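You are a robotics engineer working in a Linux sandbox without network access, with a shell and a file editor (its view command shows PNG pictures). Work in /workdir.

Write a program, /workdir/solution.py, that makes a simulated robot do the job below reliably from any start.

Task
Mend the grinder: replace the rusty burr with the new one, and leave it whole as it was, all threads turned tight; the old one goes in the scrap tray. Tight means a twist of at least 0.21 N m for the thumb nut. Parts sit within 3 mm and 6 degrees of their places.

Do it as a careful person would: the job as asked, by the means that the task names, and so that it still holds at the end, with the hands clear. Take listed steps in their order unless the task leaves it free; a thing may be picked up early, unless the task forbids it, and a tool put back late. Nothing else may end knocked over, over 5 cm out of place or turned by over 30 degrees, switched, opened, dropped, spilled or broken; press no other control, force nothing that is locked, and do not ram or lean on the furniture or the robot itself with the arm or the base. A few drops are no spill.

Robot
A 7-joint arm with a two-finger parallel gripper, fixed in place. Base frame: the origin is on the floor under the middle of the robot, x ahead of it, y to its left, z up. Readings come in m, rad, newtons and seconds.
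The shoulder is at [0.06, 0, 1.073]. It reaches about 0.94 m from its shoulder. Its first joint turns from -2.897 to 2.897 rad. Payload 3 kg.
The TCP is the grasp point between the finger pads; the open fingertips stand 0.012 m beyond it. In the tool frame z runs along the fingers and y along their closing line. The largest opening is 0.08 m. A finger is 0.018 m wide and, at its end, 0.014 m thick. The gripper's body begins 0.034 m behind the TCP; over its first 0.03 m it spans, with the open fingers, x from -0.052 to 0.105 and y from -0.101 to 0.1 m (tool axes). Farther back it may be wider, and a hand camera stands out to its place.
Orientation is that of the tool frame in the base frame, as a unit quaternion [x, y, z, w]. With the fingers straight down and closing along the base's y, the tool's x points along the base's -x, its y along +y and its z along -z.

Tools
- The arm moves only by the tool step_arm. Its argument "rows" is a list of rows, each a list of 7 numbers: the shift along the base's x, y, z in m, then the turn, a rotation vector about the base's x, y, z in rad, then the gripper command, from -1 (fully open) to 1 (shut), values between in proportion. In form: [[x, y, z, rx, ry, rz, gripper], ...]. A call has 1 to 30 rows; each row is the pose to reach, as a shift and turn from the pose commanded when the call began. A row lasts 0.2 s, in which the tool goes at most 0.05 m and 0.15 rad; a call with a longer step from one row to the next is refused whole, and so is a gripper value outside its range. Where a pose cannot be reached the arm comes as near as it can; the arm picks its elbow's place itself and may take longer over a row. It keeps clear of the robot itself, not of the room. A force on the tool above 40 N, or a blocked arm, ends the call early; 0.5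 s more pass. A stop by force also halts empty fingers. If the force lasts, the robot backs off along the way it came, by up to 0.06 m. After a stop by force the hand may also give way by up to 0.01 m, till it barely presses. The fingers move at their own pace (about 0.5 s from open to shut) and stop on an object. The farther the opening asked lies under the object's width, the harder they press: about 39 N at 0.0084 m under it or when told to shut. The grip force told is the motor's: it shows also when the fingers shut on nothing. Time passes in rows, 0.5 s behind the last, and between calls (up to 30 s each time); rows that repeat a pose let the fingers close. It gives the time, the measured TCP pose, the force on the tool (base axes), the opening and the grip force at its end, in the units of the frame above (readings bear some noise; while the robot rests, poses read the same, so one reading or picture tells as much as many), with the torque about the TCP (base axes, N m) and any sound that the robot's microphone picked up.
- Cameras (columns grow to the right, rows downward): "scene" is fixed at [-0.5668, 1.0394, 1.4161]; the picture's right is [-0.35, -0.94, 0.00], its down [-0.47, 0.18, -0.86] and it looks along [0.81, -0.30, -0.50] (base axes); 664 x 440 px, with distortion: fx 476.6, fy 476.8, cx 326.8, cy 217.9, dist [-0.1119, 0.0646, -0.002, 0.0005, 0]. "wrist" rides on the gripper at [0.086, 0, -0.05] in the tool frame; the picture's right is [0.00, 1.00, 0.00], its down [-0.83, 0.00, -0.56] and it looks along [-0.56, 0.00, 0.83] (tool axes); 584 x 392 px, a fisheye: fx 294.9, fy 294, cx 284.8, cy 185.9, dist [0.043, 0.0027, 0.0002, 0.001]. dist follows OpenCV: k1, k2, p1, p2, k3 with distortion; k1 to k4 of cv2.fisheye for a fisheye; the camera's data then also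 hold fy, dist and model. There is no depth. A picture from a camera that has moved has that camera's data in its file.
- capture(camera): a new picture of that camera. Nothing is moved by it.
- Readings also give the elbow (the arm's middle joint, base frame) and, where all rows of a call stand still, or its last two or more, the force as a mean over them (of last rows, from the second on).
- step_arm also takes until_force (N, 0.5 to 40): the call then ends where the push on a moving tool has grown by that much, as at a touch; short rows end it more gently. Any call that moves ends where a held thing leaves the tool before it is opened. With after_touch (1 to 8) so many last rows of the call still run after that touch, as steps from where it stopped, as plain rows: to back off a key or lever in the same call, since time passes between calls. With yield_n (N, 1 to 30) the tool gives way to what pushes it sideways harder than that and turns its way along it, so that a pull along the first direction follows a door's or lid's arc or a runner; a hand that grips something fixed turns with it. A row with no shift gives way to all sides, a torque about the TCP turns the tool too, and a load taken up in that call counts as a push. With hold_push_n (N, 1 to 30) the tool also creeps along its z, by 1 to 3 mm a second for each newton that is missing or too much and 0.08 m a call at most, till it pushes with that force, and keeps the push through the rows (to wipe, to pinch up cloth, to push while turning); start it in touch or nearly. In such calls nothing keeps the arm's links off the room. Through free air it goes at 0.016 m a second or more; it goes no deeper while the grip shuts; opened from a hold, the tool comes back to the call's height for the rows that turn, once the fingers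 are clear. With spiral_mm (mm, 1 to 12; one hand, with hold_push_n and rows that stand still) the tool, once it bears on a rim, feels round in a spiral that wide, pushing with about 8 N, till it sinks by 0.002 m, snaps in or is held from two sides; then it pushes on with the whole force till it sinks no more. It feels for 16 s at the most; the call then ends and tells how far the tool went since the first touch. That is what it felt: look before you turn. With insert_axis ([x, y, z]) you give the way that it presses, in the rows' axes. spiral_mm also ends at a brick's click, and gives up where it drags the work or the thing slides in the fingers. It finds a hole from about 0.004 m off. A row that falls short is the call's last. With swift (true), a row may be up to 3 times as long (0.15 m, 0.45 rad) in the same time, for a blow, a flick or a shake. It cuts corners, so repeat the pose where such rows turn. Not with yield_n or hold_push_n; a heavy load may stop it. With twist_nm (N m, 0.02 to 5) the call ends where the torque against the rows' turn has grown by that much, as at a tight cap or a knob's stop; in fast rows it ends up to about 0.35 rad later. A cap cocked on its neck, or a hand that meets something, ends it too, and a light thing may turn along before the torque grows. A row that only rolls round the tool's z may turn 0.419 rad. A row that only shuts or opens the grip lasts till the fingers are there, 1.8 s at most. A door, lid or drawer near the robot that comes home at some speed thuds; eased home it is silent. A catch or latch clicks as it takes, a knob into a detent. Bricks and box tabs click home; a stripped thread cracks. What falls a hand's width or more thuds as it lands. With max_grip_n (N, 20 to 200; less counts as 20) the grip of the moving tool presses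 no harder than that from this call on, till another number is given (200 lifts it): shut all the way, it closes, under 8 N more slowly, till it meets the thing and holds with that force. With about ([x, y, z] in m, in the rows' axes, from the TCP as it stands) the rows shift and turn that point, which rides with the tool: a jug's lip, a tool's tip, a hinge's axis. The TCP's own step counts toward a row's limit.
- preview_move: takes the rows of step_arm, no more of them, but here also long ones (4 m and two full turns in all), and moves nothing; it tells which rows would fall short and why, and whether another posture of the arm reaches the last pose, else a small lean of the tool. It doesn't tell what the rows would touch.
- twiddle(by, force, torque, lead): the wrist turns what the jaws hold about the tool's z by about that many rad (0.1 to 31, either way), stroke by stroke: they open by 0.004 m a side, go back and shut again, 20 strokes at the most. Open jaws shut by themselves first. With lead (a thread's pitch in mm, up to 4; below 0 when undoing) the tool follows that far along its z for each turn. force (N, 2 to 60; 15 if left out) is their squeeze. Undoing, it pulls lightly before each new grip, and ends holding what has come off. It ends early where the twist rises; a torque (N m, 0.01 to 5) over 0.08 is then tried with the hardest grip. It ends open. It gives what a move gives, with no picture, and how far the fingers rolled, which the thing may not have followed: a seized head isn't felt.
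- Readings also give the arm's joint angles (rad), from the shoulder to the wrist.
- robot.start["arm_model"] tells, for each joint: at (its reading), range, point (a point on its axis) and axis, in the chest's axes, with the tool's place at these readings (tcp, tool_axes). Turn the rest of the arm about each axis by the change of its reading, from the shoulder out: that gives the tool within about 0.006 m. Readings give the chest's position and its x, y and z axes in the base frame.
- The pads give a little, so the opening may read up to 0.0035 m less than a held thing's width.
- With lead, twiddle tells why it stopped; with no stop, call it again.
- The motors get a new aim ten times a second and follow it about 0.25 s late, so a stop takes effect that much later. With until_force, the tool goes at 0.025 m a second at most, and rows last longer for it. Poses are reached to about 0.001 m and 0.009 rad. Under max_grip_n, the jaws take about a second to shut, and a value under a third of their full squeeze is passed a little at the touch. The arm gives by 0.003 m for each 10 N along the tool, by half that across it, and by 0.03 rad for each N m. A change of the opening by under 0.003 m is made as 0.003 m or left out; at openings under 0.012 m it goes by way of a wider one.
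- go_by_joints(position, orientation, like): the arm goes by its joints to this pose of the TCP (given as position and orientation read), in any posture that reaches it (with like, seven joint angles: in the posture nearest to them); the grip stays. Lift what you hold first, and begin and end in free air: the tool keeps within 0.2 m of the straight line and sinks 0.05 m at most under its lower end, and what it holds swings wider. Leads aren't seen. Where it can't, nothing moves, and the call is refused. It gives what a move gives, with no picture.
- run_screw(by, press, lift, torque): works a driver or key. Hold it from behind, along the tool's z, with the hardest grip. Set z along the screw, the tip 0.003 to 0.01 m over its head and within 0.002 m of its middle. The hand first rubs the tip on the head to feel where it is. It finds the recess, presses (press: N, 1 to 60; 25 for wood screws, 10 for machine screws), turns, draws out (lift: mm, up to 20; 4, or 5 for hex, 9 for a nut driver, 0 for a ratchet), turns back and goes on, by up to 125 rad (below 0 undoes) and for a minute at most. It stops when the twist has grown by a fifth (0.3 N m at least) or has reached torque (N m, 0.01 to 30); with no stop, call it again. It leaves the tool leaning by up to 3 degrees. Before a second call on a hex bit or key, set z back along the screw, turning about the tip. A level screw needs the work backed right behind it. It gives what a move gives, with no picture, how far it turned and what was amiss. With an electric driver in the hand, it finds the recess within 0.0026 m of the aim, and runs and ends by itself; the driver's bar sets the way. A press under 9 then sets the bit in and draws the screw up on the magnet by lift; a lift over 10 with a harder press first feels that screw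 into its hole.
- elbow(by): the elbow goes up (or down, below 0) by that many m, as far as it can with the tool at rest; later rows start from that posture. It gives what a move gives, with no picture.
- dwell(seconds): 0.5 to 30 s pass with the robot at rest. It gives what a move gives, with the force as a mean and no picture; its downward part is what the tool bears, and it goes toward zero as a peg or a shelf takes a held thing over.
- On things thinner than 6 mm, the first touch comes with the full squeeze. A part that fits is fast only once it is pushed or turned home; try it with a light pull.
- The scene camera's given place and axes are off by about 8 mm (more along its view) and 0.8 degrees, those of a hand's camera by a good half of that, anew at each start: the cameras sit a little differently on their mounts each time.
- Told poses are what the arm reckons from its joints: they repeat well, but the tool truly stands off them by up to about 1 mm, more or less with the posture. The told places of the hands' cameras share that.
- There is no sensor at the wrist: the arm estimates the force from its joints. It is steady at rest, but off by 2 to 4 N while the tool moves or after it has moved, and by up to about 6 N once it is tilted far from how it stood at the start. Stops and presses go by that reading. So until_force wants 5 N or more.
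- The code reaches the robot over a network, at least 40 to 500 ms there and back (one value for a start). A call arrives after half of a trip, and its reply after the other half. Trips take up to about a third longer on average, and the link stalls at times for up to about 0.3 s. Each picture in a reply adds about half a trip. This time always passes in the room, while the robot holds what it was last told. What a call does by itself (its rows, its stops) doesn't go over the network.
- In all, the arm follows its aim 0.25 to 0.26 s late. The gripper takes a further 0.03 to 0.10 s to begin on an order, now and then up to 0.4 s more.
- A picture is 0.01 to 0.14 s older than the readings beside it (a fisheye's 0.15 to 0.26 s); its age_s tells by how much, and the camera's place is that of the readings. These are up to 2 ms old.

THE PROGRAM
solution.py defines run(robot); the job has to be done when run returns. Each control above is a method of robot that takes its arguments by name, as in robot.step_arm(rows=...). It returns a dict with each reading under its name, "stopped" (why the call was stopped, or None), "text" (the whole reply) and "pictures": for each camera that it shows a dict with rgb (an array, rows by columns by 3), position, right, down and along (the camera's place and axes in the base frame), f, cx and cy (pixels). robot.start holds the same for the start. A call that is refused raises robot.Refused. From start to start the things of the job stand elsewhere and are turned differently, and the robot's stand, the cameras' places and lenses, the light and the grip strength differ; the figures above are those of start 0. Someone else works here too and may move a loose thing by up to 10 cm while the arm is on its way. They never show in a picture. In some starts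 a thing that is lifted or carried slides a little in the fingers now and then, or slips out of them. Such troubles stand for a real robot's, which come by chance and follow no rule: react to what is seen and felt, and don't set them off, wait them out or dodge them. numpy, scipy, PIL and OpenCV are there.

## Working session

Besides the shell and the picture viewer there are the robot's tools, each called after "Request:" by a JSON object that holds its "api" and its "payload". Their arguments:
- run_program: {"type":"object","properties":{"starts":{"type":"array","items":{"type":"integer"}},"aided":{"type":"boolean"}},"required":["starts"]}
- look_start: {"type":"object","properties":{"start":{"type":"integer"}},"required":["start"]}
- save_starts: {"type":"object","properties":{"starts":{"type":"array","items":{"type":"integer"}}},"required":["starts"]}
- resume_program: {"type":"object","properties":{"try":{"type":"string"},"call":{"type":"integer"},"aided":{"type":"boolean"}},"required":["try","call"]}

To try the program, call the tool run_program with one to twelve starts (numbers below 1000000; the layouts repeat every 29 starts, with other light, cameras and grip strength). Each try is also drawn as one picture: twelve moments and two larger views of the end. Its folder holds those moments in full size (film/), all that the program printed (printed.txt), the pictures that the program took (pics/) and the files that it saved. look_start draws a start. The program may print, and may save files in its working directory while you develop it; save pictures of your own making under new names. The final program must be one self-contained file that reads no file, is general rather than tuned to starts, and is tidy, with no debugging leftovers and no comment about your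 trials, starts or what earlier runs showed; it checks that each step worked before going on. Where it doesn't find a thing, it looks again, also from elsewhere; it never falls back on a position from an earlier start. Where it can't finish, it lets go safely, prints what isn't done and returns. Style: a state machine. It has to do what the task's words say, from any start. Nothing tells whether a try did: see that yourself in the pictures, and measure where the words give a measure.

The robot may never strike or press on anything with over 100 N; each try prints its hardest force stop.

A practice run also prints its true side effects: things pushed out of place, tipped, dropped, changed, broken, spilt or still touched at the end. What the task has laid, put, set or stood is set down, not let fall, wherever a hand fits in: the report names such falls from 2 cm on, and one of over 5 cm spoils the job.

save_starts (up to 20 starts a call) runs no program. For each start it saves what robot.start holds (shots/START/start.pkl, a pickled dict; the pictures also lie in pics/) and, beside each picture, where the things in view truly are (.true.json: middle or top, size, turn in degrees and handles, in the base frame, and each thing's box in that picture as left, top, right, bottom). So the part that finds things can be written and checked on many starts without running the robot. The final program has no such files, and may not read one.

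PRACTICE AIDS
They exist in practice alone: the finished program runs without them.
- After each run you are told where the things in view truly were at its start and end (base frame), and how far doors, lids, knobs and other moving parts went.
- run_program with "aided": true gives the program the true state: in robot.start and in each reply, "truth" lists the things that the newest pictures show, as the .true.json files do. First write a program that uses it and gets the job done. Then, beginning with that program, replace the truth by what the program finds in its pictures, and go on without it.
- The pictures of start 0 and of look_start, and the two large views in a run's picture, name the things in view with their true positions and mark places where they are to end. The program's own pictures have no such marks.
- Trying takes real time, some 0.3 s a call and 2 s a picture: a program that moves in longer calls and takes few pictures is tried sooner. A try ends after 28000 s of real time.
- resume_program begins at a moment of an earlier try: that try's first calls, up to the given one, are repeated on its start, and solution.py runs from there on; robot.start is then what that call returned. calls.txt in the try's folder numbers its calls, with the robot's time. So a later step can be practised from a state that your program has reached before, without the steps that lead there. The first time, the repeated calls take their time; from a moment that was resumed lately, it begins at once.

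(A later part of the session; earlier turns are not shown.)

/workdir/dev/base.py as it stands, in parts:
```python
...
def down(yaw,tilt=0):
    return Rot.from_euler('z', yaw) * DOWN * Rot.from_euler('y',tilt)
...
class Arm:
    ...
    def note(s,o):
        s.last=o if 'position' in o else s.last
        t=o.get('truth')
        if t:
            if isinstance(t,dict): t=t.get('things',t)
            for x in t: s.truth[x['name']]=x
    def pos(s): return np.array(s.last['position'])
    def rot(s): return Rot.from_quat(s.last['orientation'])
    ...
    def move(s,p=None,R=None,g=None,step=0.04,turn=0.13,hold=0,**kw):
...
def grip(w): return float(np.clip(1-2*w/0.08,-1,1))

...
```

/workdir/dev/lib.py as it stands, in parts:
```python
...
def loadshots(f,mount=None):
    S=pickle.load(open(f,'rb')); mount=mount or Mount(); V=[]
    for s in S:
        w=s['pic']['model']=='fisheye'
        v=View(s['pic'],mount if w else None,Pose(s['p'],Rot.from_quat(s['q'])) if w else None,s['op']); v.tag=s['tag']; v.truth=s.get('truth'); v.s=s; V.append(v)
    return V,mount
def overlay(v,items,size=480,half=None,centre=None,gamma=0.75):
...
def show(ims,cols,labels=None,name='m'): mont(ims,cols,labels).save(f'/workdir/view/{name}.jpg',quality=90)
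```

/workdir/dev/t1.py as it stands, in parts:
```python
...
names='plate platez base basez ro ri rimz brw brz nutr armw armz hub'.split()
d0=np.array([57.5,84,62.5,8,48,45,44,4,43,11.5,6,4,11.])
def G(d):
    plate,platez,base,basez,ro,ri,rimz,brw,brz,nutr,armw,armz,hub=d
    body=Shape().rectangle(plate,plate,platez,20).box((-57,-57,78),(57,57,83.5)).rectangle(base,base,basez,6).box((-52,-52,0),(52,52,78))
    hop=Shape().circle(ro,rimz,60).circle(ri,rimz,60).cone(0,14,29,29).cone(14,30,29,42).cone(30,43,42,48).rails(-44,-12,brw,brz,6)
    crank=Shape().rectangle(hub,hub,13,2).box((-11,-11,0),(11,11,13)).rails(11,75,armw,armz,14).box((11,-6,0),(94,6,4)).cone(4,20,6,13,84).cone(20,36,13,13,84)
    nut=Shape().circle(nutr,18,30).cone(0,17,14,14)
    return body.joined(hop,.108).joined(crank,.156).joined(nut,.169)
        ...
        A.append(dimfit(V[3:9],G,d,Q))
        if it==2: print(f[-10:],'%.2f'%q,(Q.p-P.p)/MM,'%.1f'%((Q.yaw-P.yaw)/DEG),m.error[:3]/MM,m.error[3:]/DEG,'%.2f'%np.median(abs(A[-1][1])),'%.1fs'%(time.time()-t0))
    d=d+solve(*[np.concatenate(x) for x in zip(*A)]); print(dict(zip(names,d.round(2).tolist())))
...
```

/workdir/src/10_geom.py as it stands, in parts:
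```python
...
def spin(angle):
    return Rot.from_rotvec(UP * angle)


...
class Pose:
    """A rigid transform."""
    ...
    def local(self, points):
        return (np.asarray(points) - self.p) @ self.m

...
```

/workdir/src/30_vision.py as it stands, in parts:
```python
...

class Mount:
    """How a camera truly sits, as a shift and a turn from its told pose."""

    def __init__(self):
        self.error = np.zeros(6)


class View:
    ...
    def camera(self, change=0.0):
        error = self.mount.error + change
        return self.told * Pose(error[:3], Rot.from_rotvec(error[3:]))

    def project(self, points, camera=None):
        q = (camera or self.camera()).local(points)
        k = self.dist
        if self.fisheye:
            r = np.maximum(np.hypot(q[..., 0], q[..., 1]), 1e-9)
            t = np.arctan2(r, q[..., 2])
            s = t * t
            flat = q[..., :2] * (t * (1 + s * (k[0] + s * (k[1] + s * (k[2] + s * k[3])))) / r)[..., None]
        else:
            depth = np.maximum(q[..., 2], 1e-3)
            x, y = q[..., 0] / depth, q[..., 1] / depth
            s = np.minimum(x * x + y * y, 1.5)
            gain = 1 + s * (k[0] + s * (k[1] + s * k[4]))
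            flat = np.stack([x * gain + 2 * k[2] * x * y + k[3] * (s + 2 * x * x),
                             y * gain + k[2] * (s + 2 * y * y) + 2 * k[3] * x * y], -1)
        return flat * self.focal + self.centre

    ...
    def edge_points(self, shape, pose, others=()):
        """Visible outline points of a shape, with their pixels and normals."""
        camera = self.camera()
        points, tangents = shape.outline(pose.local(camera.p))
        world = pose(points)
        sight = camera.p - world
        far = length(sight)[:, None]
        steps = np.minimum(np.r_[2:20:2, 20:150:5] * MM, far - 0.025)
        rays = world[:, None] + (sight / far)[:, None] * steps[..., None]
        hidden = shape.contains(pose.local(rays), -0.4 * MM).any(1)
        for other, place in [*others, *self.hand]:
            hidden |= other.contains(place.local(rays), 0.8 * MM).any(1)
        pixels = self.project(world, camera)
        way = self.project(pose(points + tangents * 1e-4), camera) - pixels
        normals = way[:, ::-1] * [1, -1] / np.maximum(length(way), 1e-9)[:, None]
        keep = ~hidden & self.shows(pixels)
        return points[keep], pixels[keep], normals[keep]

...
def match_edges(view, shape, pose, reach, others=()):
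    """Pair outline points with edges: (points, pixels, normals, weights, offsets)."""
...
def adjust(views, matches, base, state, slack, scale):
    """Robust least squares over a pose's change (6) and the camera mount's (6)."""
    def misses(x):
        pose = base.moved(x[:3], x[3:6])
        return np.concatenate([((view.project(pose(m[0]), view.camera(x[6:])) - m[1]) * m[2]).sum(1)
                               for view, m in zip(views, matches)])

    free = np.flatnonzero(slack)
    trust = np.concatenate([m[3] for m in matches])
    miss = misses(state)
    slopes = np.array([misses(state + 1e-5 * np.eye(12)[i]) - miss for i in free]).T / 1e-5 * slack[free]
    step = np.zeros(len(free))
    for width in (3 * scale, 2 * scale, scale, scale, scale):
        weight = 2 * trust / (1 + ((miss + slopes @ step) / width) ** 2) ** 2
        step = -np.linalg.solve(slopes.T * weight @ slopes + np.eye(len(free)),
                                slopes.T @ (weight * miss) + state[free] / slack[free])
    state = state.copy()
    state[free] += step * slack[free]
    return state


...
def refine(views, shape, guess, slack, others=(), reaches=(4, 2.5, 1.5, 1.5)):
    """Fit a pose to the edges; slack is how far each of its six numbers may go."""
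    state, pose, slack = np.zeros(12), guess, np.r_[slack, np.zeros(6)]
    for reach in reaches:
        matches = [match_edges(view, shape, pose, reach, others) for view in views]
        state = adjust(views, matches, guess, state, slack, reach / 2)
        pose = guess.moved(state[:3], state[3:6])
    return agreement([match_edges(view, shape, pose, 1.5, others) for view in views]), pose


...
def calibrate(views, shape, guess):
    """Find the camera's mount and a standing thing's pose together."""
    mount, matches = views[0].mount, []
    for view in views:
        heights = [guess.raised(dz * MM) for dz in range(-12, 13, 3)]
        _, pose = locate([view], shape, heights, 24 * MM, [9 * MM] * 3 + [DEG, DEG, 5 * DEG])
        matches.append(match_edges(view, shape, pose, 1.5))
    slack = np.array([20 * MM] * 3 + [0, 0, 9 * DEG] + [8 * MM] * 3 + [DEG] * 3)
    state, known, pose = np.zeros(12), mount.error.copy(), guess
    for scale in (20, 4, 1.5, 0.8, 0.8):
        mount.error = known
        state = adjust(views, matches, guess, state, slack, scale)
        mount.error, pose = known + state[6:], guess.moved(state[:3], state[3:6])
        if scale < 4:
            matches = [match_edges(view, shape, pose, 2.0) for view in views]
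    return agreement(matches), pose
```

View /workdir/view/m.jpg

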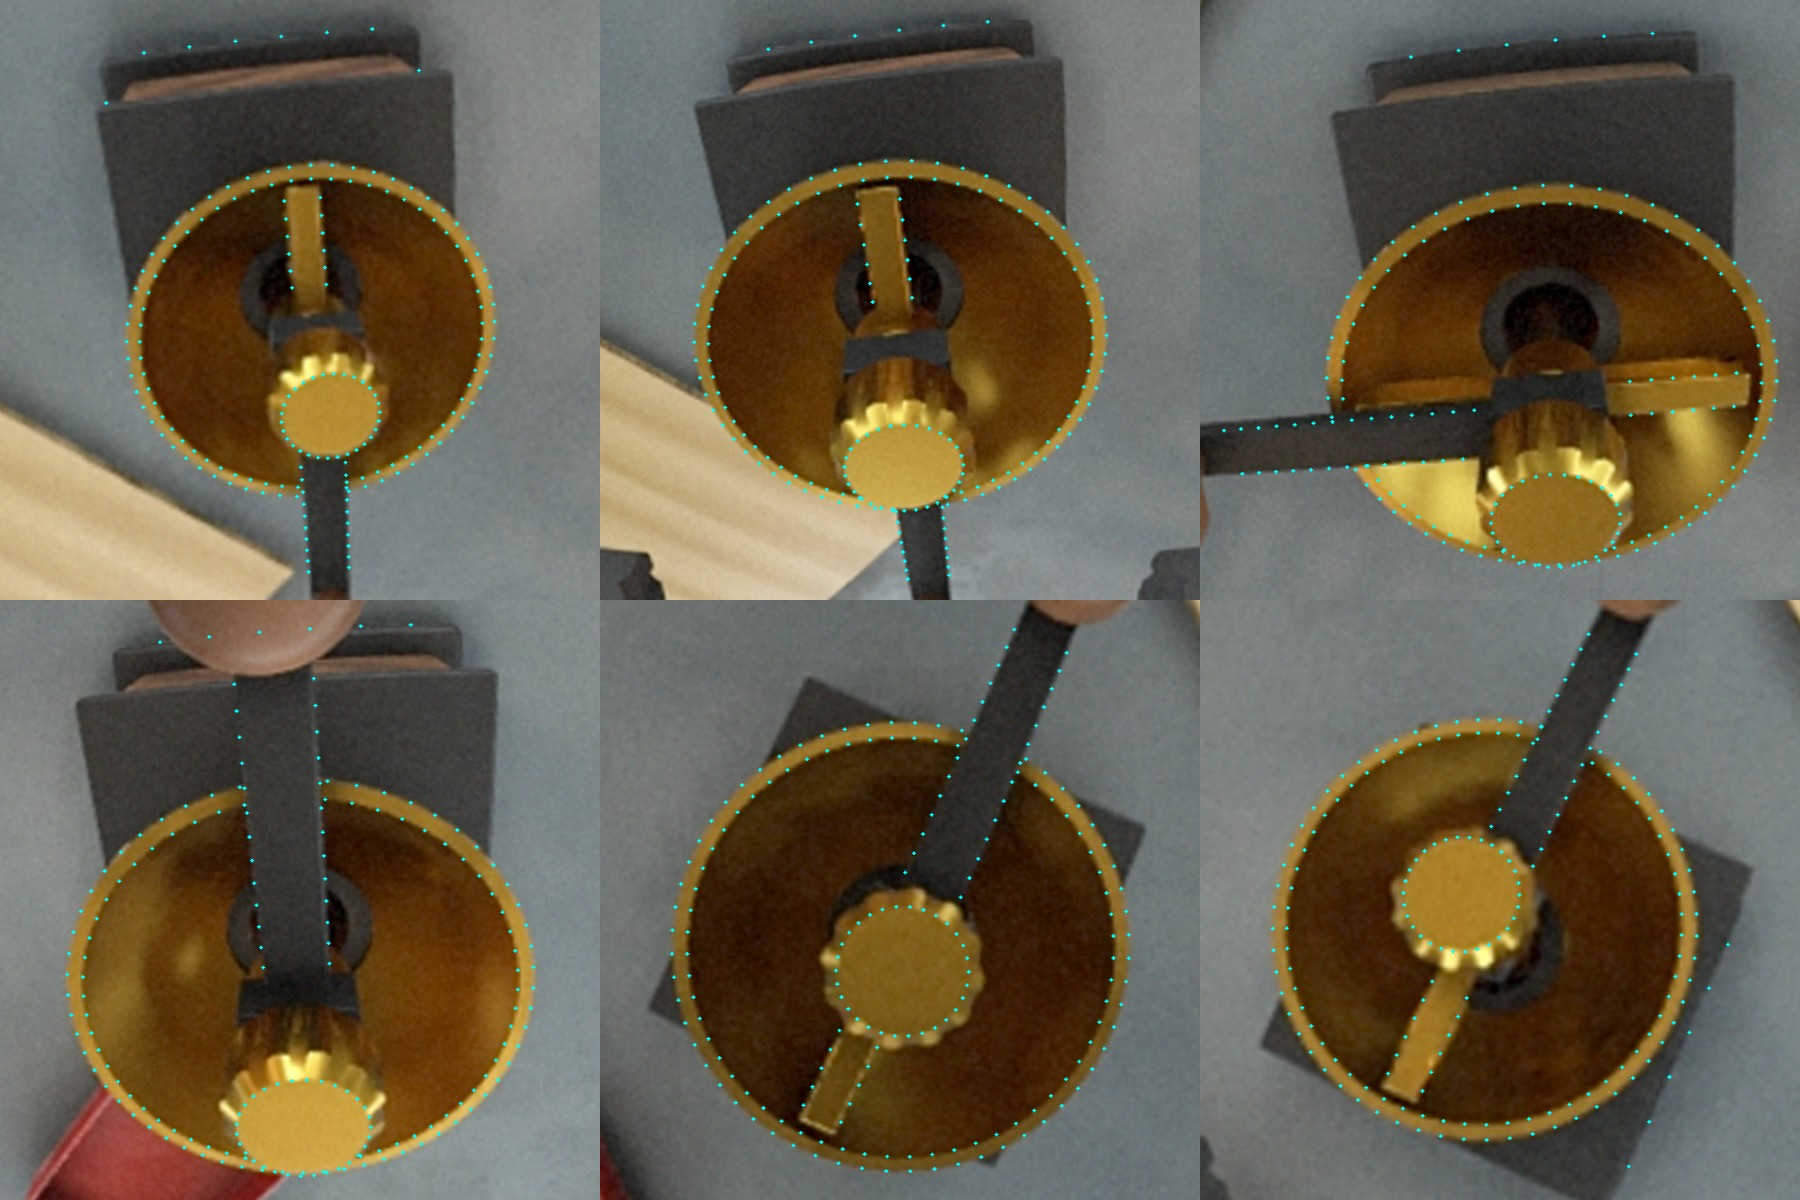

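```bash
cd /workdir; python3 - <<'E'
s=open('src/30_vision.py').read()
s=s.replace('''    """How a camera truly sits, as a shift and a turn from its told pose."""

    def __init__(self):
        self.error = np.zeros(6)''','''    """How a camera differs from its data: shift (3), turn (3), zoom, centre (2), bend."""

    def __init__(self):
        self.error = np.zeros(10)''')
s=s.replace("Rot.from_rotvec(error[3:]))","Rot.from_rotvec(error[3:6]))")
s=s.replace('''    def project(self, points, camera=None):
        q = (camera or self.camera()).local(points)
        k = self.dist
''','''    def project(self, points, change=0.0):
        error = self.mount.error + change
        q = self.camera(change).local(points)
        k = [self.dist[0] + error[9], *self.dist[1:]]
''')
s=s.replace("return flat * self.focal + self.centre","return flat * self.focal * (1 + error[6]) + self.centre + error[7:9]")
s=s.replace("self.project(world, camera)","self.project(world)").replace("1e-4), camera)","1e-4))").replace("view.camera(x[6:]))","x[6:])")
s=s.replace("np.eye(12)[i]","np.eye(16)[i]").replace("np.zeros(12), guess, np.r_[slack, np.zeros(6)]","np.zeros(16), guess, np.r_[slack, np.zeros(10)]").replace("np.zeros(12), mount","np.zeros(16), mount")
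s=s.replace("[8 * MM] * 3 + [DEG] * 3)","[8 * MM] * 3 + [DEG] * 3 + LENS_SLACK)").replace("class Mount:","LENS_SLACK = [0.01, 3.0, 3.0, 0.01]\n\n\nclass Mount:").replace("mount's (6)","mount's (10)")
s=s.replace("np.r_[2:20:2, 20:150:5]","np.r_[2:70:2, 70:150:5]")
open('src/30_vision.py','w').write(s)
s=open('dev/t1.py').read()
s=s.replace("d0=np.array([57.5,84,62.5,8,48,45,44,4,43,11.5,6,4,11.])","d0=np.array([56.5,83,62.5,6,48.15,44.85,44,4.3,42.6,11.1,6.1,3.4,11.])\nif len(sys.argv)>1: LENS_SLACK[:]=eval(sys.argv[1])").replace("(-57,-57,78),(57,57,83.5)","(-55.5,-55.5,78),(55.5,55.5,81)")
s=s.replace("m.error[3:]/DEG","m.error[3:6]/DEG,m.error[6:]*[100,1,1,100]")
open('dev/t1.py','w').write(s)
E
cd dev; python3 t1.py "[0,0,0,0]"; python3 t1.py
```

```text
{'plate': 56.19, 'platez': 80.58, 'base': 62.41, 'basez': 6.04, 'ro': 48.16, 'ri': 44.81, 'rimz': 44.16, 'brw': 4.31, 'brz': 42.6, 'nutr': 11.08, 'armw': 6.12, 'armz': 3.31, 'hub': 11.0}
{'plate': 56.1, 'platez': 80.6, 'base': 62.31, 'basez': 5.95, 'ro': 48.14, 'ri': 44.8, 'rimz': 44.26, 'brw': 4.32, 'brz': 42.69, 'nutr': 11.07, 'armw': 6.12, 'armz': 3.28, 'hub': 11.0}
/cal_1.pkl 0.79 [ 0.29 -0.36  0.61] -0.6 [3.09 2.78 1.32] [ 0.19 -0.56  0.53] [0. 0. 0. 0.] 0.38 0.8s
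cal_10.pkl 0.85 [-0.2   0.65 -0.04] -0.7 [ 4.5  -2.17 11.  ] [0.03 0.51 0.42] [0. 0. 0. 0.] 0.33 0.8s
cal_12.pkl 0.87 [-0.71  0.37  0.24] -0.4 [-1.05  1.74  5.45] [ 0.24 -0.01  0.15] [0. 0. 0. 0.] 0.28 0.7s
cal_16.pkl 0.81 [-0.63 -0.33  5.32] -0.7 [ 2.27  1.5  -8.95] [ 0.21 -0.51  0.85] [0. 0. 0. 0.] 0.37 0.7s
/cal_2.pkl 0.82 [0.14 0.15 0.63] -0.2 [ 3.04 -2.13 10.73] [-0.31  0.29 -0.07] [0. 0. 0. 0.] 0.32 0.7s
cal_21.pkl 0.78 [-1.38  0.74 -0.35] -0.3 [ 0.18 -2.2  -0.09] [-0.08 -0.55 -0.15] [0. 0. 0. 0.] 0.40 0.8s
cal_25.pkl 0.76 [0.37 0.16 2.5 ] 0.2 [ 1.58 -1.67 -4.19] [-0.11  0.33  0.23] [0. 0. 0. 0.] 0.38 0.8s
cal_26.pkl 0.83 [0.21 0.52 0.78] -0.2 [ 0.17 -4.86 -0.99] [-0.22 -0.23  0.16] [0. 0. 0. 0.] 0.34 0.8s
cal_28.pkl 0.89 [-0.39 -0.2   0.53] -0.1 [-8.4  -2.1  -8.01] [-0.07  0.01  0.31] [0. 0. 0. 0.] 0.23 0.8s
/cal_5.pkl 0.79 [0.27 0.83 0.2 ] 0.1 [0.33 0.09 8.9 ] [-0.18  0.26 -0.24] [0. 0. 0. 0.] 0.38 0.7s
/cal_8.pkl 0.86 [-0.81  0.43  0.64] -0.1 [-0.05 -0.92 -6.31] [-0.1   0.65  0.13] [0. 0. 0. 0.] 0.28 0.8s
/cal_9.pkl 0.88 [0.06 0.69 0.31] -0.5 [-2.69  1.86  5.16] [0.28 0.23 0.03] [0. 0. 0. 0.] 0.29 0.8s
{'plate': 56.05, 'platez': 80.78, 'base': 62.24, 'basez': 6.06, 'ro': 48.13, 'ri': 44.78, 'rimz': 44.35, 'brw': 4.32, 'brz': 42.78, 'nutr': 11.07, 'armw': 6.13, 'armz': 3.29, 'hub': 11.0}
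{'plate': 56.22, 'platez': 80.6, 'base': 62.44, 'basez': 6.29, 'ro': 48.15, 'ri': 44.81, 'rimz': 44.16, 'brw': 4.32, 'brz': 42.6, 'nutr': 11.08, 'armw': 6.11, 'armz': 3.3, 'hub': 11.0}
{'plate': 56.13, 'platez': 80.59, 'base': 62.34, 'basez': 6.33, 'ro': 48.14, 'ri': 44.8, 'rimz': 44.27, 'brw': 4.33, 'brz': 42.69, 'nutr': 11.07, 'armw': 6.11, 'armz': 3.27, 'hub': 11.0}
/cal_1.pkl 0.79 [ 0.28 -0.36  0.58] -0.5 [3.07 2.65 2.57] [ 0.38 -0.39  0.51] [-0.67  0.89 -1.13 -0.25] 0.36 0.8s
cal_10.pkl 0.84 [-0.2   0.66 -0.08] -0.6 [ 4.52 -2.23 11.04] [0.33 0.64 0.42] [-0.03  0.71 -1.63  0.03] 0.33 0.8s
cal_12.pkl 0.87 [-0.76  0.35  0.36] -0.3 [-1.04  1.87  5.49] [-0.05  0.25  0.13] [-0.23  1.36  1.62  0.9 ] 0.28 0.8s
cal_16.pkl 0.82 [-0.63 -0.31  5.28] -0.7 [ 2.27  1.33 -7.21] [-0.35 -0.43  0.82] [-0.91  0.44  2.66 -0.06] 0.32 0.7s
/cal_2.pkl 0.82 [0.13 0.16 0.68] -0.2 [ 3.03 -1.98 10.29] [-0.69  0.65 -0.08] [0.14 1.87 2.17 0.43] 0.31 0.8s
cal_21.pkl 0.78 [-1.38  0.74 -0.39] -0.2 [ 0.18 -2.31  0.84] [-0.17 -0.22 -0.18] [-0.55  1.7   0.28  0.41] 0.40 0.8s
cal_25.pkl 0.76 [0.38 0.13 2.56] 0.2 [ 1.48 -1.71 -3.04] [-1.09  0.15  0.21] [-0.66 -1.07  4.94  0.35] 0.38 0.8s
cal_26.pkl 0.83 [0.2  0.51 0.77] -0.2 [ 0.17 -4.75 -1.32] [-0.6   0.12  0.15] [ 0.25  1.79  2.18 -0.41] 0.32 0.8s
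cal_28.pkl 0.89 [-0.37 -0.21  0.55] -0.1 [-8.42 -1.86 -9.07] [-0.62 -0.1   0.35] [ 0.55 -0.59  3.24 -0.21] 0.23 0.7s
/cal_5.pkl 0.80 [0.25 0.84 0.29] 0.1 [0.31 0.32 8.44] [-0.94  0.44 -0.21] [0.2  0.87 4.28 0.05] 0.38 0.8s
/cal_8.pkl 0.87 [-0.78  0.44  0.59] -0.1 [-0.09 -0.8  -6.88] [-0.56  0.6   0.15] [ 0.36 -0.28  2.55 -0.43] 0.27 0.8s
/cal_9.pkl 0.88 [0.06 0.69 0.3 ] -0.4 [-2.7   1.86  4.94] [0.53 0.53 0.02] [ 0.15  1.51 -1.27 -0.14] 0.28 0.7s
{'plate': 56.06, 'platez': 80.72, 'base': 62.25, 'basez': 6.58, 'ro': 48.13, 'ri': 44.78, 'rimz': 44.36, 'brw': 4.33, 'brz': 42.77, 'nutr': 11.07, 'armw': 6.11, 'armz': 3.29, 'hub': 11.0}
```

```bash
cd /workdir/dev; cat > t2.py <<'E'
import sys; sys.argv=['','[0,0,0,0]']
from t1 import *
d=np.array([56.05,81,62.3,6,48.14,44.8,44.2,4.3,42.7,11.07,6.1,3.3,11])
for s in [16,25,21,28]:
    V,m=loadshots(f'/workdir/data/cal_{s}.pkl')
    t=V[3].truth['thumb nut']; P=Pose([*t['centre'][:2],.72],spin(t['yaw']*DEG))
    q,Q=calibrate(V[3:9],G(d),P); print(s,q,(Q.p-P.p)/MM)
    for v in V[1:9]:
        q,R=refine([v],G(d),Q,[.005]*3+[0,0,.03])
        mm=match_edges(v,G(d),R,1.5)
        T=v.tool.inv()*v.told
        print('  %.2f'%q,(R.p-Q.p)/MM,(R.r*Q.r.inv()).as_rotvec()/DEG,'%.2f'%np.median(abs(mm[4])),T.p/MM)
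    if s==16: show([overlay(v,[(G(d),Q)],600) for v in V[3:9]],3)
E
python3 t2.py
```

```text
16 0.8181470020349317 [-0.63 -0.34  5.34]
  0.87 [1.92 2.06 0.15] [0.   0.   0.33] 0.13 [ 86.35   0.99 -50.83]
  0.80 [-2.18  0.85 -1.1 ] [0.   0.   0.27] 0.30 [ 86.76   0.3  -50.79]
  0.84 [-0.39 -0.07  0.13] [ 0.    0.   -0.21] 0.28 [ 86.73   0.61 -50.95]
  0.78 [0.01 0.2  0.07] [ 0.    0.   -0.02] 0.35 [ 86.45   1.03 -50.85]
  0.83 [-0.    0.02  0.2 ] [ 0.    0.   -0.02] 0.27 [ 86.47   0.48 -50.9 ]
  0.76 [ 0.15 -0.09  0.36] [ 0.    0.   -0.06] 0.26 [ 86.72   0.66 -50.9 ]
  0.91 [ 0.01  0.08 -0.48] [0.   0.   0.19] 0.23 [ 86.29   0.62 -50.69]
  0.82 [-0.01 -0.32 -0.25] [ 0.   0.  -0.1] 0.17 [ 86.85   0.47 -50.7 ]
25 0.7573207492513089 [0.38 0.16 2.53]
  0.69 [ 0.64  0.21 -0.62] [0.   0.   0.32] 0.43 [ 86.71   0.18 -50.76]
  0.74 [ 1.81  1.87 -0.72] [ 0.    0.   -0.13] 0.43 [ 86.65   0.5  -51.01]
  0.85 [ 0.35  0.21 -0.39] [ 0.    0.   -0.07] 0.28 [ 86.71   0.69 -50.73]
  0.80 [-0.22 -0.03 -0.29] [0.   0.   0.15] 0.34 [ 86.73   0.76 -50.73]
  0.74 [0.   0.17 0.15] [0.   0.   0.05] 0.37 [ 86.6    0.56 -50.86]
  0.86 [ 0.64 -0.23  0.96] [ 0.    0.   -0.41] 0.30 [ 86.77   0.76 -51.08]
  0.88 [-0.03 -0.07 -0.4 ] [ 0.    0.   -0.12] 0.27 [ 86.66   0.67 -50.66]
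  0.77 [ 0.07  0.17 -0.54] [0.   0.   0.11] 0.24 [ 86.71   0.6  -50.61]
21 0.7830844998054514 [-1.37  0.73 -0.36]
  0.74 [ 1.82 -0.01 -0.62] [ 0.    0.   -0.68] 0.53 [ 86.51   0.63 -50.58]
  0.70 [-0.42 -2.82 -0.45] [ 0.    0.   -0.47] 0.44 [ 86.68   0.37 -50.98]
  0.79 [ 0.14  0.16 -0.41] [0.   0.   0.03] 0.30 [ 86.87   0.58 -50.89]
  0.82 [0.06 0.03 0.11] [0.   0.   0.18] 0.34 [ 86.77   0.59 -50.79]
  0.75 [ 0.05 -0.22  0.02] [ 0.    0.   -0.29] 0.37 [ 86.59   0.74 -50.84]
  0.81 [-0.28  0.1   0.03] [ 0.    0.   -0.02] 0.29 [ 86.32   0.52 -50.54]
  0.81 [-0.09 -0.07 -0.19] [0.   0.   0.25] 0.29 [ 86.91   0.68 -50.52]
  0.73 [ 0.28  0.15 -0.54] [ 0.    0.   -0.46] 0.41 [ 86.87   0.85 -50.4 ]
28 0.8838129648312391 [-0.39 -0.21  0.57]
  0.72 [1.38 0.22 0.5 ] [ 0.    0.   -0.15] 0.44 [ 86.58   0.78 -50.67]
  0.80 [-0.68 -2.34  0.44] [0.   0.   0.29] 0.38 [ 86.14   0.65 -50.74]
  0.87 [ 0.05  0.21 -0.05] [0. 0. 0.] 0.25 [ 86.19   1.   -50.6 ]
  0.85 [-0.06 -0.06  0.05] [0.   0.   0.01] 0.24 [ 86.78   0.62 -50.87]
  0.87 [ 0.09  0.   -0.08] [ 0.    0.   -0.06] 0.30 [ 86.71   0.74 -50.65]
  0.88 [-0.04 -0.    0.09] [0.   0.   0.04] 0.22 [ 86.44   0.58 -50.73]
  0.93 [ 0.08 -0.04 -0.18] [0.   0.   0.12] 0.18 [ 86.99   1.23 -50.58]
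  0.86 [-0.1   0.07  0.02] [ 0.    0.   -0.14] 0.21 [ 86.5    0.64 -50.97]
```

View /workdir/view/m.jpg

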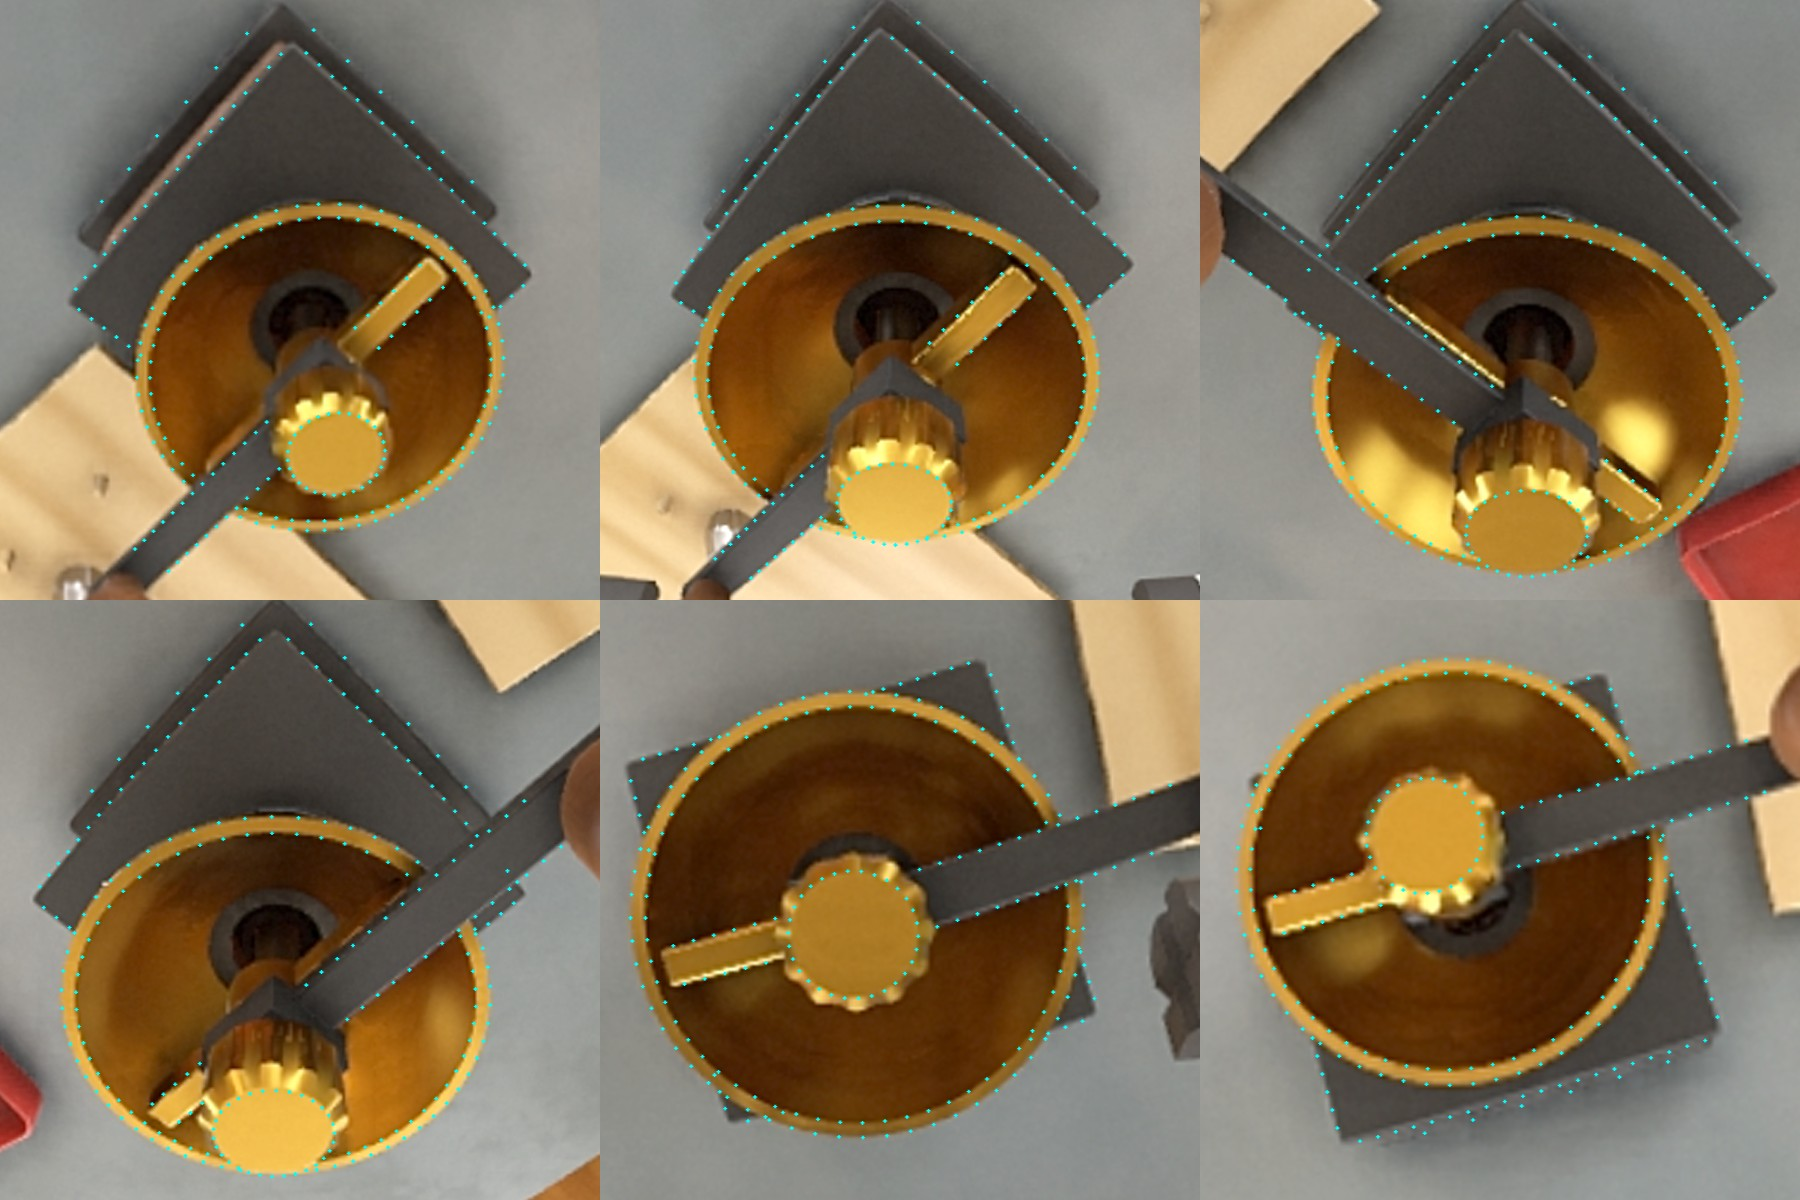

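```bash
cd /workdir; cat > dev/e6.py <<'E'
def main(robot,a):
    G=np.array(a.truth['thumb nut']['centre']); gy=np.radians(a.truth['thumb nut']['yaw'])
    def az(xy): return np.arctan2(xy[1],xy[0]-0.06)
    def pol(r,t,z): return np.array([0.06+r*np.cos(t),r*np.sin(t),z])
    def shot(t):
        p=a.pos(); a.note(robot.dwell(seconds=1.0)); print(np.round((p-a.p)*1e3,1),np.round((a.pos()-a.p)*1e3,1),np.round(np.degrees((a.rot()*a.R.inv()).as_rotvec()),2),a.last['joint angles']); a.shot(t); a.shots[-1]['truth']=dict(a.truth)
    A=az(G); r=min(0.76,np.hypot(G[0]-0.06,G[1]))
    for d in [-0.55,-0.1,0.35]:
        a.move(pol(0.58,A+d,1.06),down(A+d,0.3),hold=1); shot('survey')
    a.move(pol(r-0.03,A,1.02),down(A-1.0),hold=2); shot('cal')
    for y,w in [(-1.0,0.06),(0.6,0.04),(2.2,0.02)]:
        a.move(pol(r,A,0.945),down(A+y),g=grip(w),hold=2); shot('cal')
    a.move(pol(r,A,0.96),down(A+2.7,0.84),g=-1,hold=2); shot('cal')
    a.move(pol(r-0.06,A,1.0),down(A+2.7,0.84),hold=2); shot('cal')
    a.move(pol(r,A,0.96),down(A+1.5,0.84),hold=2); shot('cal')
    a.move(pol(r-0.05,A,0.96),down(A,-0.4),hold=2); shot('cal')
    a.move([G[0],G[1],0.93],down(A),g=1,hold=2)
    goal=a.p.copy(); gR=a.R
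    for k in range(4):
        e=goal-a.pos(); er=gR*a.rot().inv(); print('err',np.round(e*1e3,1),np.round(np.degrees(er.as_rotvec()),2))
        a.move(a.p+e*0.7,Rot.from_rotvec(er.as_rotvec()*.7)*a.R,hold=1)
    a.move(a.p-[0,0,0.02],step=0.001,until_force=6); a.show('touch')
E
cat dev/base.py dev/e6.py > solution.py
```

```text
(no output)
```

Request:
{"api": "run_program", "payload": {"starts": [16,25,21], "aided": true}}

```text
start 16: the program ran to its end; ended at 62 s after 39 calls; force stops 0; side effects: mill nut is still touched; picture: runs/011_start16/film.png
truly, at the start (base frame, m): hand grinder body middle [0.548, 0.005, 0.81], turned -98.0 degrees; new burr middle [0.571, -0.215, 0.743], turned -34.0 degrees; ring burr middle [0.548, 0.005, 0.82], turned -98.0 degrees; bean hopper middle [0.548, 0.005, 0.852], turned -98.0 degrees; grinder crank middle [0.542, -0.038, 0.895], turned -98.0 degrees; thumb nut middle [0.548, 0.005, 0.898], turned -98.0 degrees; mill scrap top [0.625, 0.244, 0.724], turned -112.0 degrees; scrap tray middle [0.625, 0.244, 0.734], turned -112.0 degrees
truly, at the end (base frame, m): hand grinder body middle [0.548, 0.005, 0.81], turned -98.0 degrees; new burr middle [0.571, -0.215, 0.743], turned -34.0 degrees; ring burr middle [0.548, 0.005, 0.82], turned -98.0 degrees; bean hopper middle [0.548, 0.005, 0.852], turned -98.0 degrees; grinder crank middle [0.542, -0.038, 0.895], turned -98.0 degrees; thumb nut middle [0.548, 0.005, 0.898], turned -98.0 degrees; rusty burr middle [0.548, 0.005, 0.819], turned -98.0 degrees; mill scrap top [0.625, 0.244, 0.724], turned -112.0 degrees; scrap tray middle [0.625, 0.244, 0.734], turned -112.0 degrees; grinder parts board middle [0.625, -0.244, 0.73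], turned -105.0 degrees
[-0.3 -0.7 -0.8] [-0.4 -0.2 -0.5] [ 0.03 -0.01  0.07] [-0.017, 0.346, -0.606, 1.662, 0.169, 1.497, -0.124]
[-0.4  0.5 -0.7] [-0.4  0.2 -0.6] [ 0.14  0.07 -0.09] [0.239, 0.312, -0.377, 1.663, 0.101, 1.491, -0.073]
[-0.5  0.2 -0.6] [-0.5 -0.2 -0.6] [ 0.18  0.14 -0.05] [0.483, 0.295, -0.141, 1.667, 0.038, 1.484, -0.026]
[-0.   0.5  0.1] [-0.   0.5  0.1] [-0.16 -0.05  0.09] [0.384, -0.218, -0.365, 2.44, -0.101, 0.908, 1.077]
[ 0.   0.1 -0.1] [-0.1  0.1 -0.1] [-0.16 -0.05  0.09] [0.387, 0.01, -0.377, 2.417, 0.002, 0.712, 0.998]
[-0.2 -0.2  0. ] [-0.2 -0.2  0. ] [ 0.11  0.03 -0.05] [0.351, 0.012, -0.342, 2.416, 0.007, 0.716, -0.606]
[-0.2 -0.1  0.2] [-0.2 -0.1  0.2] [ 0.31  0.1  -0.23] [0.314, 0.01, -0.305, 2.416, 0.012, 0.716, -2.208]
[ 0.6 -0.4  0.2] [ 0.6 -0.4  0.1] [ 0.16  0.   -0.  ] [0.159, -0.086, -0.178, 2.569, -1.984, 0.344, -0.859]
[-0.1 -0.4 -1. ] [-0.  -0.4 -1. ] [ 0.21 -0.01 -0.11] [0.171, -0.382, -0.211, 2.784, -1.792, 0.361, -1.11]
[-0.2 -0.  -0.4] [-0.2 -0.1 -0.4] [-0.03  0.18  0.1 ] [0.304, 0.155, -0.037, 2.243, -0.84, 1.234, -0.75]
[-0.5 -0.6 -0.2] [-0.5 -0.7 -0.3] [-0.31 -0.15 -0.18] [0.234, -0.248, -0.29, 2.826, -0.305, 0.159, 0.223]
err [ 0.1  0.  -0.1] [ 0.   -0.11  0.01]
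err [ 0.1 -0.1  0. ] [ 0.   -0.11  0.01]
err [ 0.  -0.1 -0.1] [ 0.   -0.11  0.01]
err [ 0.1  0.  -0.1] [-0.12  0.46  0.01]
touch t 62.2 cmd [0.5483 0.0048 0.9199] pos [0.5483, 0.0048, 0.9199] ypr [ 0.57  0.11 -0.  ] F [-0.3, 1.7, 2.7] T [-0.1, -0.07, 0.33] op 0.0 ff 28.0 stop stopped in row 13: the force on the tool changed by as much as was asked; the commanded pose now lies on the row's line, as far along as the tool got

start 25: the program ran to its end; ended at 61 s after 39 calls; force stops 0; side effects: mill nut is still touched; picture: runs/011_start25/film.png
truly, at the start (base frame, m): hand grinder body middle [0.272, 0.659, 0.81], turned -37.0 degrees; new burr middle [0.131, 0.712, 0.735], turned 108.0 degrees; ring burr middle [0.272, 0.659, 0.82], turned -37.0 degrees; bean hopper middle [0.272, 0.659, 0.852], turned -37.0 degrees; grinder crank middle [0.306, 0.633, 0.895], turned -37.0 degrees; thumb nut middle [0.272, 0.659, 0.898], turned -37.0 degrees; mill scrap top [0.024, 0.775, 0.724], turned -39.0 degrees; grinder parts board middle [0.537, 0.541, 0.73], turned -18.0 degrees
truly, at the end (base frame, m): hand grinder body middle [0.272, 0.659, 0.81], turned -37.0 degrees; new burr middle [0.131, 0.712, 0.735], turned 108.0 degrees; ring burr middle [0.272, 0.659, 0.82], turned -37.0 degrees; bean hopper middle [0.272, 0.659, 0.852], turned -37.0 degrees; grinder crank middle [0.306, 0.633, 0.895], turned -37.0 degrees; thumb nut middle [0.272, 0.659, 0.898], turned -37.0 degrees; rusty burr middle [0.272, 0.659, 0.819], turned -37.0 degrees; mill scrap top [0.024, 0.775, 0.724], turned -39.0 degrees; scrap tray middle [0.024, 0.775, 0.734], turned -39.0 degrees; grinder parts board middle [0.537, 0.541, 0.73], turned -18.0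 degrees
[ 0.6 -0.4 -0.3] [ 0.3 -0.4  0. ] [-0.05  0.09 -0.05] [0.709, 0.295, 0.0, 1.66, 0.0, 1.489, 0.0]
[-0.4 -0.  -0.2] [-0.3 -0.  -0.2] [-0.11 -0.09 -0.1 ] [0.955, 0.302, 0.236, 1.662, -0.063, 1.489, 0.047]
[-0.   0.  -0.8] [ 0.4  0.  -0.8] [ 0.03 -0.11 -0.24] [1.246, 0.318, 0.417, 1.663, -0.112, 1.491, 0.084]
[ 0.6 -0.   0. ] [ 0.6 -0.   0.1] [-0.14  0.21  0.06] [1.121, 0.396, 0.161, 1.665, -0.068, 1.089, 1.04]
[ 0.   0.5 -0.5] [ 0.   0.5 -0.3] [-0.03  0.23  0.06] [1.133, 0.572, 0.152, 1.587, -0.096, 0.991, 1.054]
[ 0.   0.6 -0.4] [ 0.   0.6 -0.4] [-0.16 -0.02 -0.03] [0.937, 0.606, 0.394, 1.581, -0.264, 1.011, -0.449]
[ 0.2  0.7 -0.1] [0.2 0.7 0. ] [ 0.04 -0.23 -0.16] [0.726, 0.681, 0.67, 1.574, -0.471, 1.052, -1.934]
[ 0.3  0.4 -0.3] [ 0.3  0.4 -0.3] [ 0.1   0.24 -0.2 ] [0.955, 0.431, 0.309, 1.939, -1.665, 0.394, -1.274]
[ 0.2  0.3 -0.5] [ 0.3  0.3 -0.5] [ 0.12  0.08 -0.08] [0.918, 0.202, 0.321, 2.155, -1.62, 0.349, -1.279]
[-0.4 -0.2 -0.8] [-0.3 -0.2 -0.7] [0.04 0.05 0.06] [1.251, 0.73, 0.293, 1.389, -0.984, 1.491, -0.935]
[-0.1  0.5 -0.1] [-0.1  0.5 -0.1] [-0.08 -0.26 -0.07] [0.841, 0.312, 0.407, 2.136, -0.33, 0.332, 0.237]
err [ 0.5  0.2 -0.1] [ 0.23 -0.12  0.15]
err [-0.5 -0.4  0.2] [ 0.07 -0.09  0.15]
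err [-0.5 -0.1 -0.3] [-0.51 -0.08 -0.33]
err [0.  0.  0.1] [0.17 0.55 0.15]
touch t 61.1 cmd [0.2719 0.659  0.9201] pos [0.2719, 0.659, 0.9201] ypr [ 7.202e+01  9.000e-02 -7.000e-02] F [-1.2, -1.8, 2.1] T [0.14, -0.06, 0.06] op 0.0 ff 27.7 stop stopped in row 14: the force on the tool changed by as much as was asked; the commanded pose now lies on the row's line, as far along as the tool got

start 21: the program ran to its end; ended at 67 s after 39 calls; force stops 0; side effects: mill nut is still touched; picture: runs/011_start21/film.png
truly, at the start (base frame, m): hand grinder body middle [0.502, 0.586, 0.81], turned 24.0 degrees; new burr middle [0.575, 0.484, 0.735], turned -76.0 degrees; ring burr middle [0.502, 0.586, 0.82], turned 24.0 degrees; bean hopper middle [0.502, 0.586, 0.852], turned 24.0 degrees; grinder crank middle [0.541, 0.603, 0.895], turned 24.0 degrees; thumb nut middle [0.502, 0.586, 0.898], turned 24.0 degrees; mill scrap top [0.325, 0.663, 0.724], turned -69.0 degrees
truly, at the end (base frame, m): hand grinder body middle [0.502, 0.586, 0.81], turned 24.0 degrees; new burr middle [0.575, 0.484, 0.735], turned -76.0 degrees; ring burr middle [0.502, 0.586, 0.82], turned 24.0 degrees; bean hopper middle [0.502, 0.586, 0.852], turned 24.0 degrees; grinder crank middle [0.541, 0.603, 0.895], turned 24.0 degrees; thumb nut middle [0.502, 0.586, 0.898], turned 24.0 degrees; rusty burr middle [0.502, 0.586, 0.819], turned 24.0 degrees; mill scrap top [0.325, 0.663, 0.724], turned -69.0 degrees; scrap tray middle [0.325, 0.663, 0.734], turned -69.0 degrees; grinder parts board middle [0.749, 0.318, 0.73], turned -71.0 degrees
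[-0.1 -0.5  0.1] [-0.1 -0.4  0.1] [ 0.18  0.05 -0.16] [0.291, 0.295, 0.094, 1.662, -0.021, 1.487, 0.017]
[-0.7  0.6  0.3] [-0.3  0.2  0.2] [ 0.11 -0.06 -0.14] [0.552, 0.304, 0.312, 1.665, -0.079, 1.485, 0.061]
[-0.5  0.3 -0.1] [0.3 0.2 0.2] [ 0.06  0.3  -0.01] [0.819, 0.332, 0.524, 1.662, -0.14, 1.494, 0.101]
[0.3 0.2 0.3] [0.1 0.2 0.3] [-0.11  0.   -0.15] [0.752, 0.541, 0.223, 1.447, -0.126, 1.169, 1.072]
[-0.1  0.2  0.5] [-0.1  0.1  0.5] [-0.11  0.   -0.15] [0.777, 0.717, 0.204, 1.349, -0.152, 1.091, 1.08]
[-0.2  0.4  0.9] [-0.1  0.4  0.9] [ 0.    0.16 -0.27] [0.595, 0.763, 0.463, 1.339, -0.347, 1.121, -0.422]
[-0.1  0.5  0.6] [-0.1  0.5  0.7] [-0.11  0.12 -0.17] [0.443, 0.841, 0.702, 1.325, -0.548, 1.175, -1.93]
[-0.4  0.   0.6] [-0.5  0.   0.5] [0.22 0.28 0.09] [0.592, 0.543, 0.363, 1.794, -1.593, 0.435, -1.395]
[ 0.4 -0.5 -0.1] [ 0.4 -0.5 -0.1] [0.09 0.14 0.13] [0.546, 0.314, 0.377, 2.023, -1.566, 0.389, -1.37]
[-0.3  0.   0. ] [-0.2  0.   0.1] [-0.03  0.1  -0.12] [0.951, 0.894, 0.288, 1.112, -1.005, 1.562, -1.026]
[ 0.5 -0.1  0.6] [ 0.5 -0.1  0.6] [ 0.02 -0.14 -0.13] [0.499, 0.428, 0.431, 1.969, -0.396, 0.403, 0.274]
err [ 0.3  0.  -0.2] [-0.31  0.1  -0.  ]
err [ 0.2  0.  -0.1] [ 0.15 -0.05 -0.  ]
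err [ 0.1  0.  -0.2] [ 0.15 -0.05 -0.  ]
err [ 0.2  0.  -0.2] [ 0.15 -0.05 -0.  ]
touch t 67.3 cmd [0.5025 0.5859 0.9187] pos [0.5025, 0.5859, 0.9187] ypr [52.98 -0.1   0.31] F [-0.5, -2.1, 1.2] T [0.14, 0.13, 0.07] op 0.0 ff 28.2 stop stopped in row 16: the force on the tool changed by as much as was asked; the commanded pose now lies on the row's line, as far along as the tool got
```

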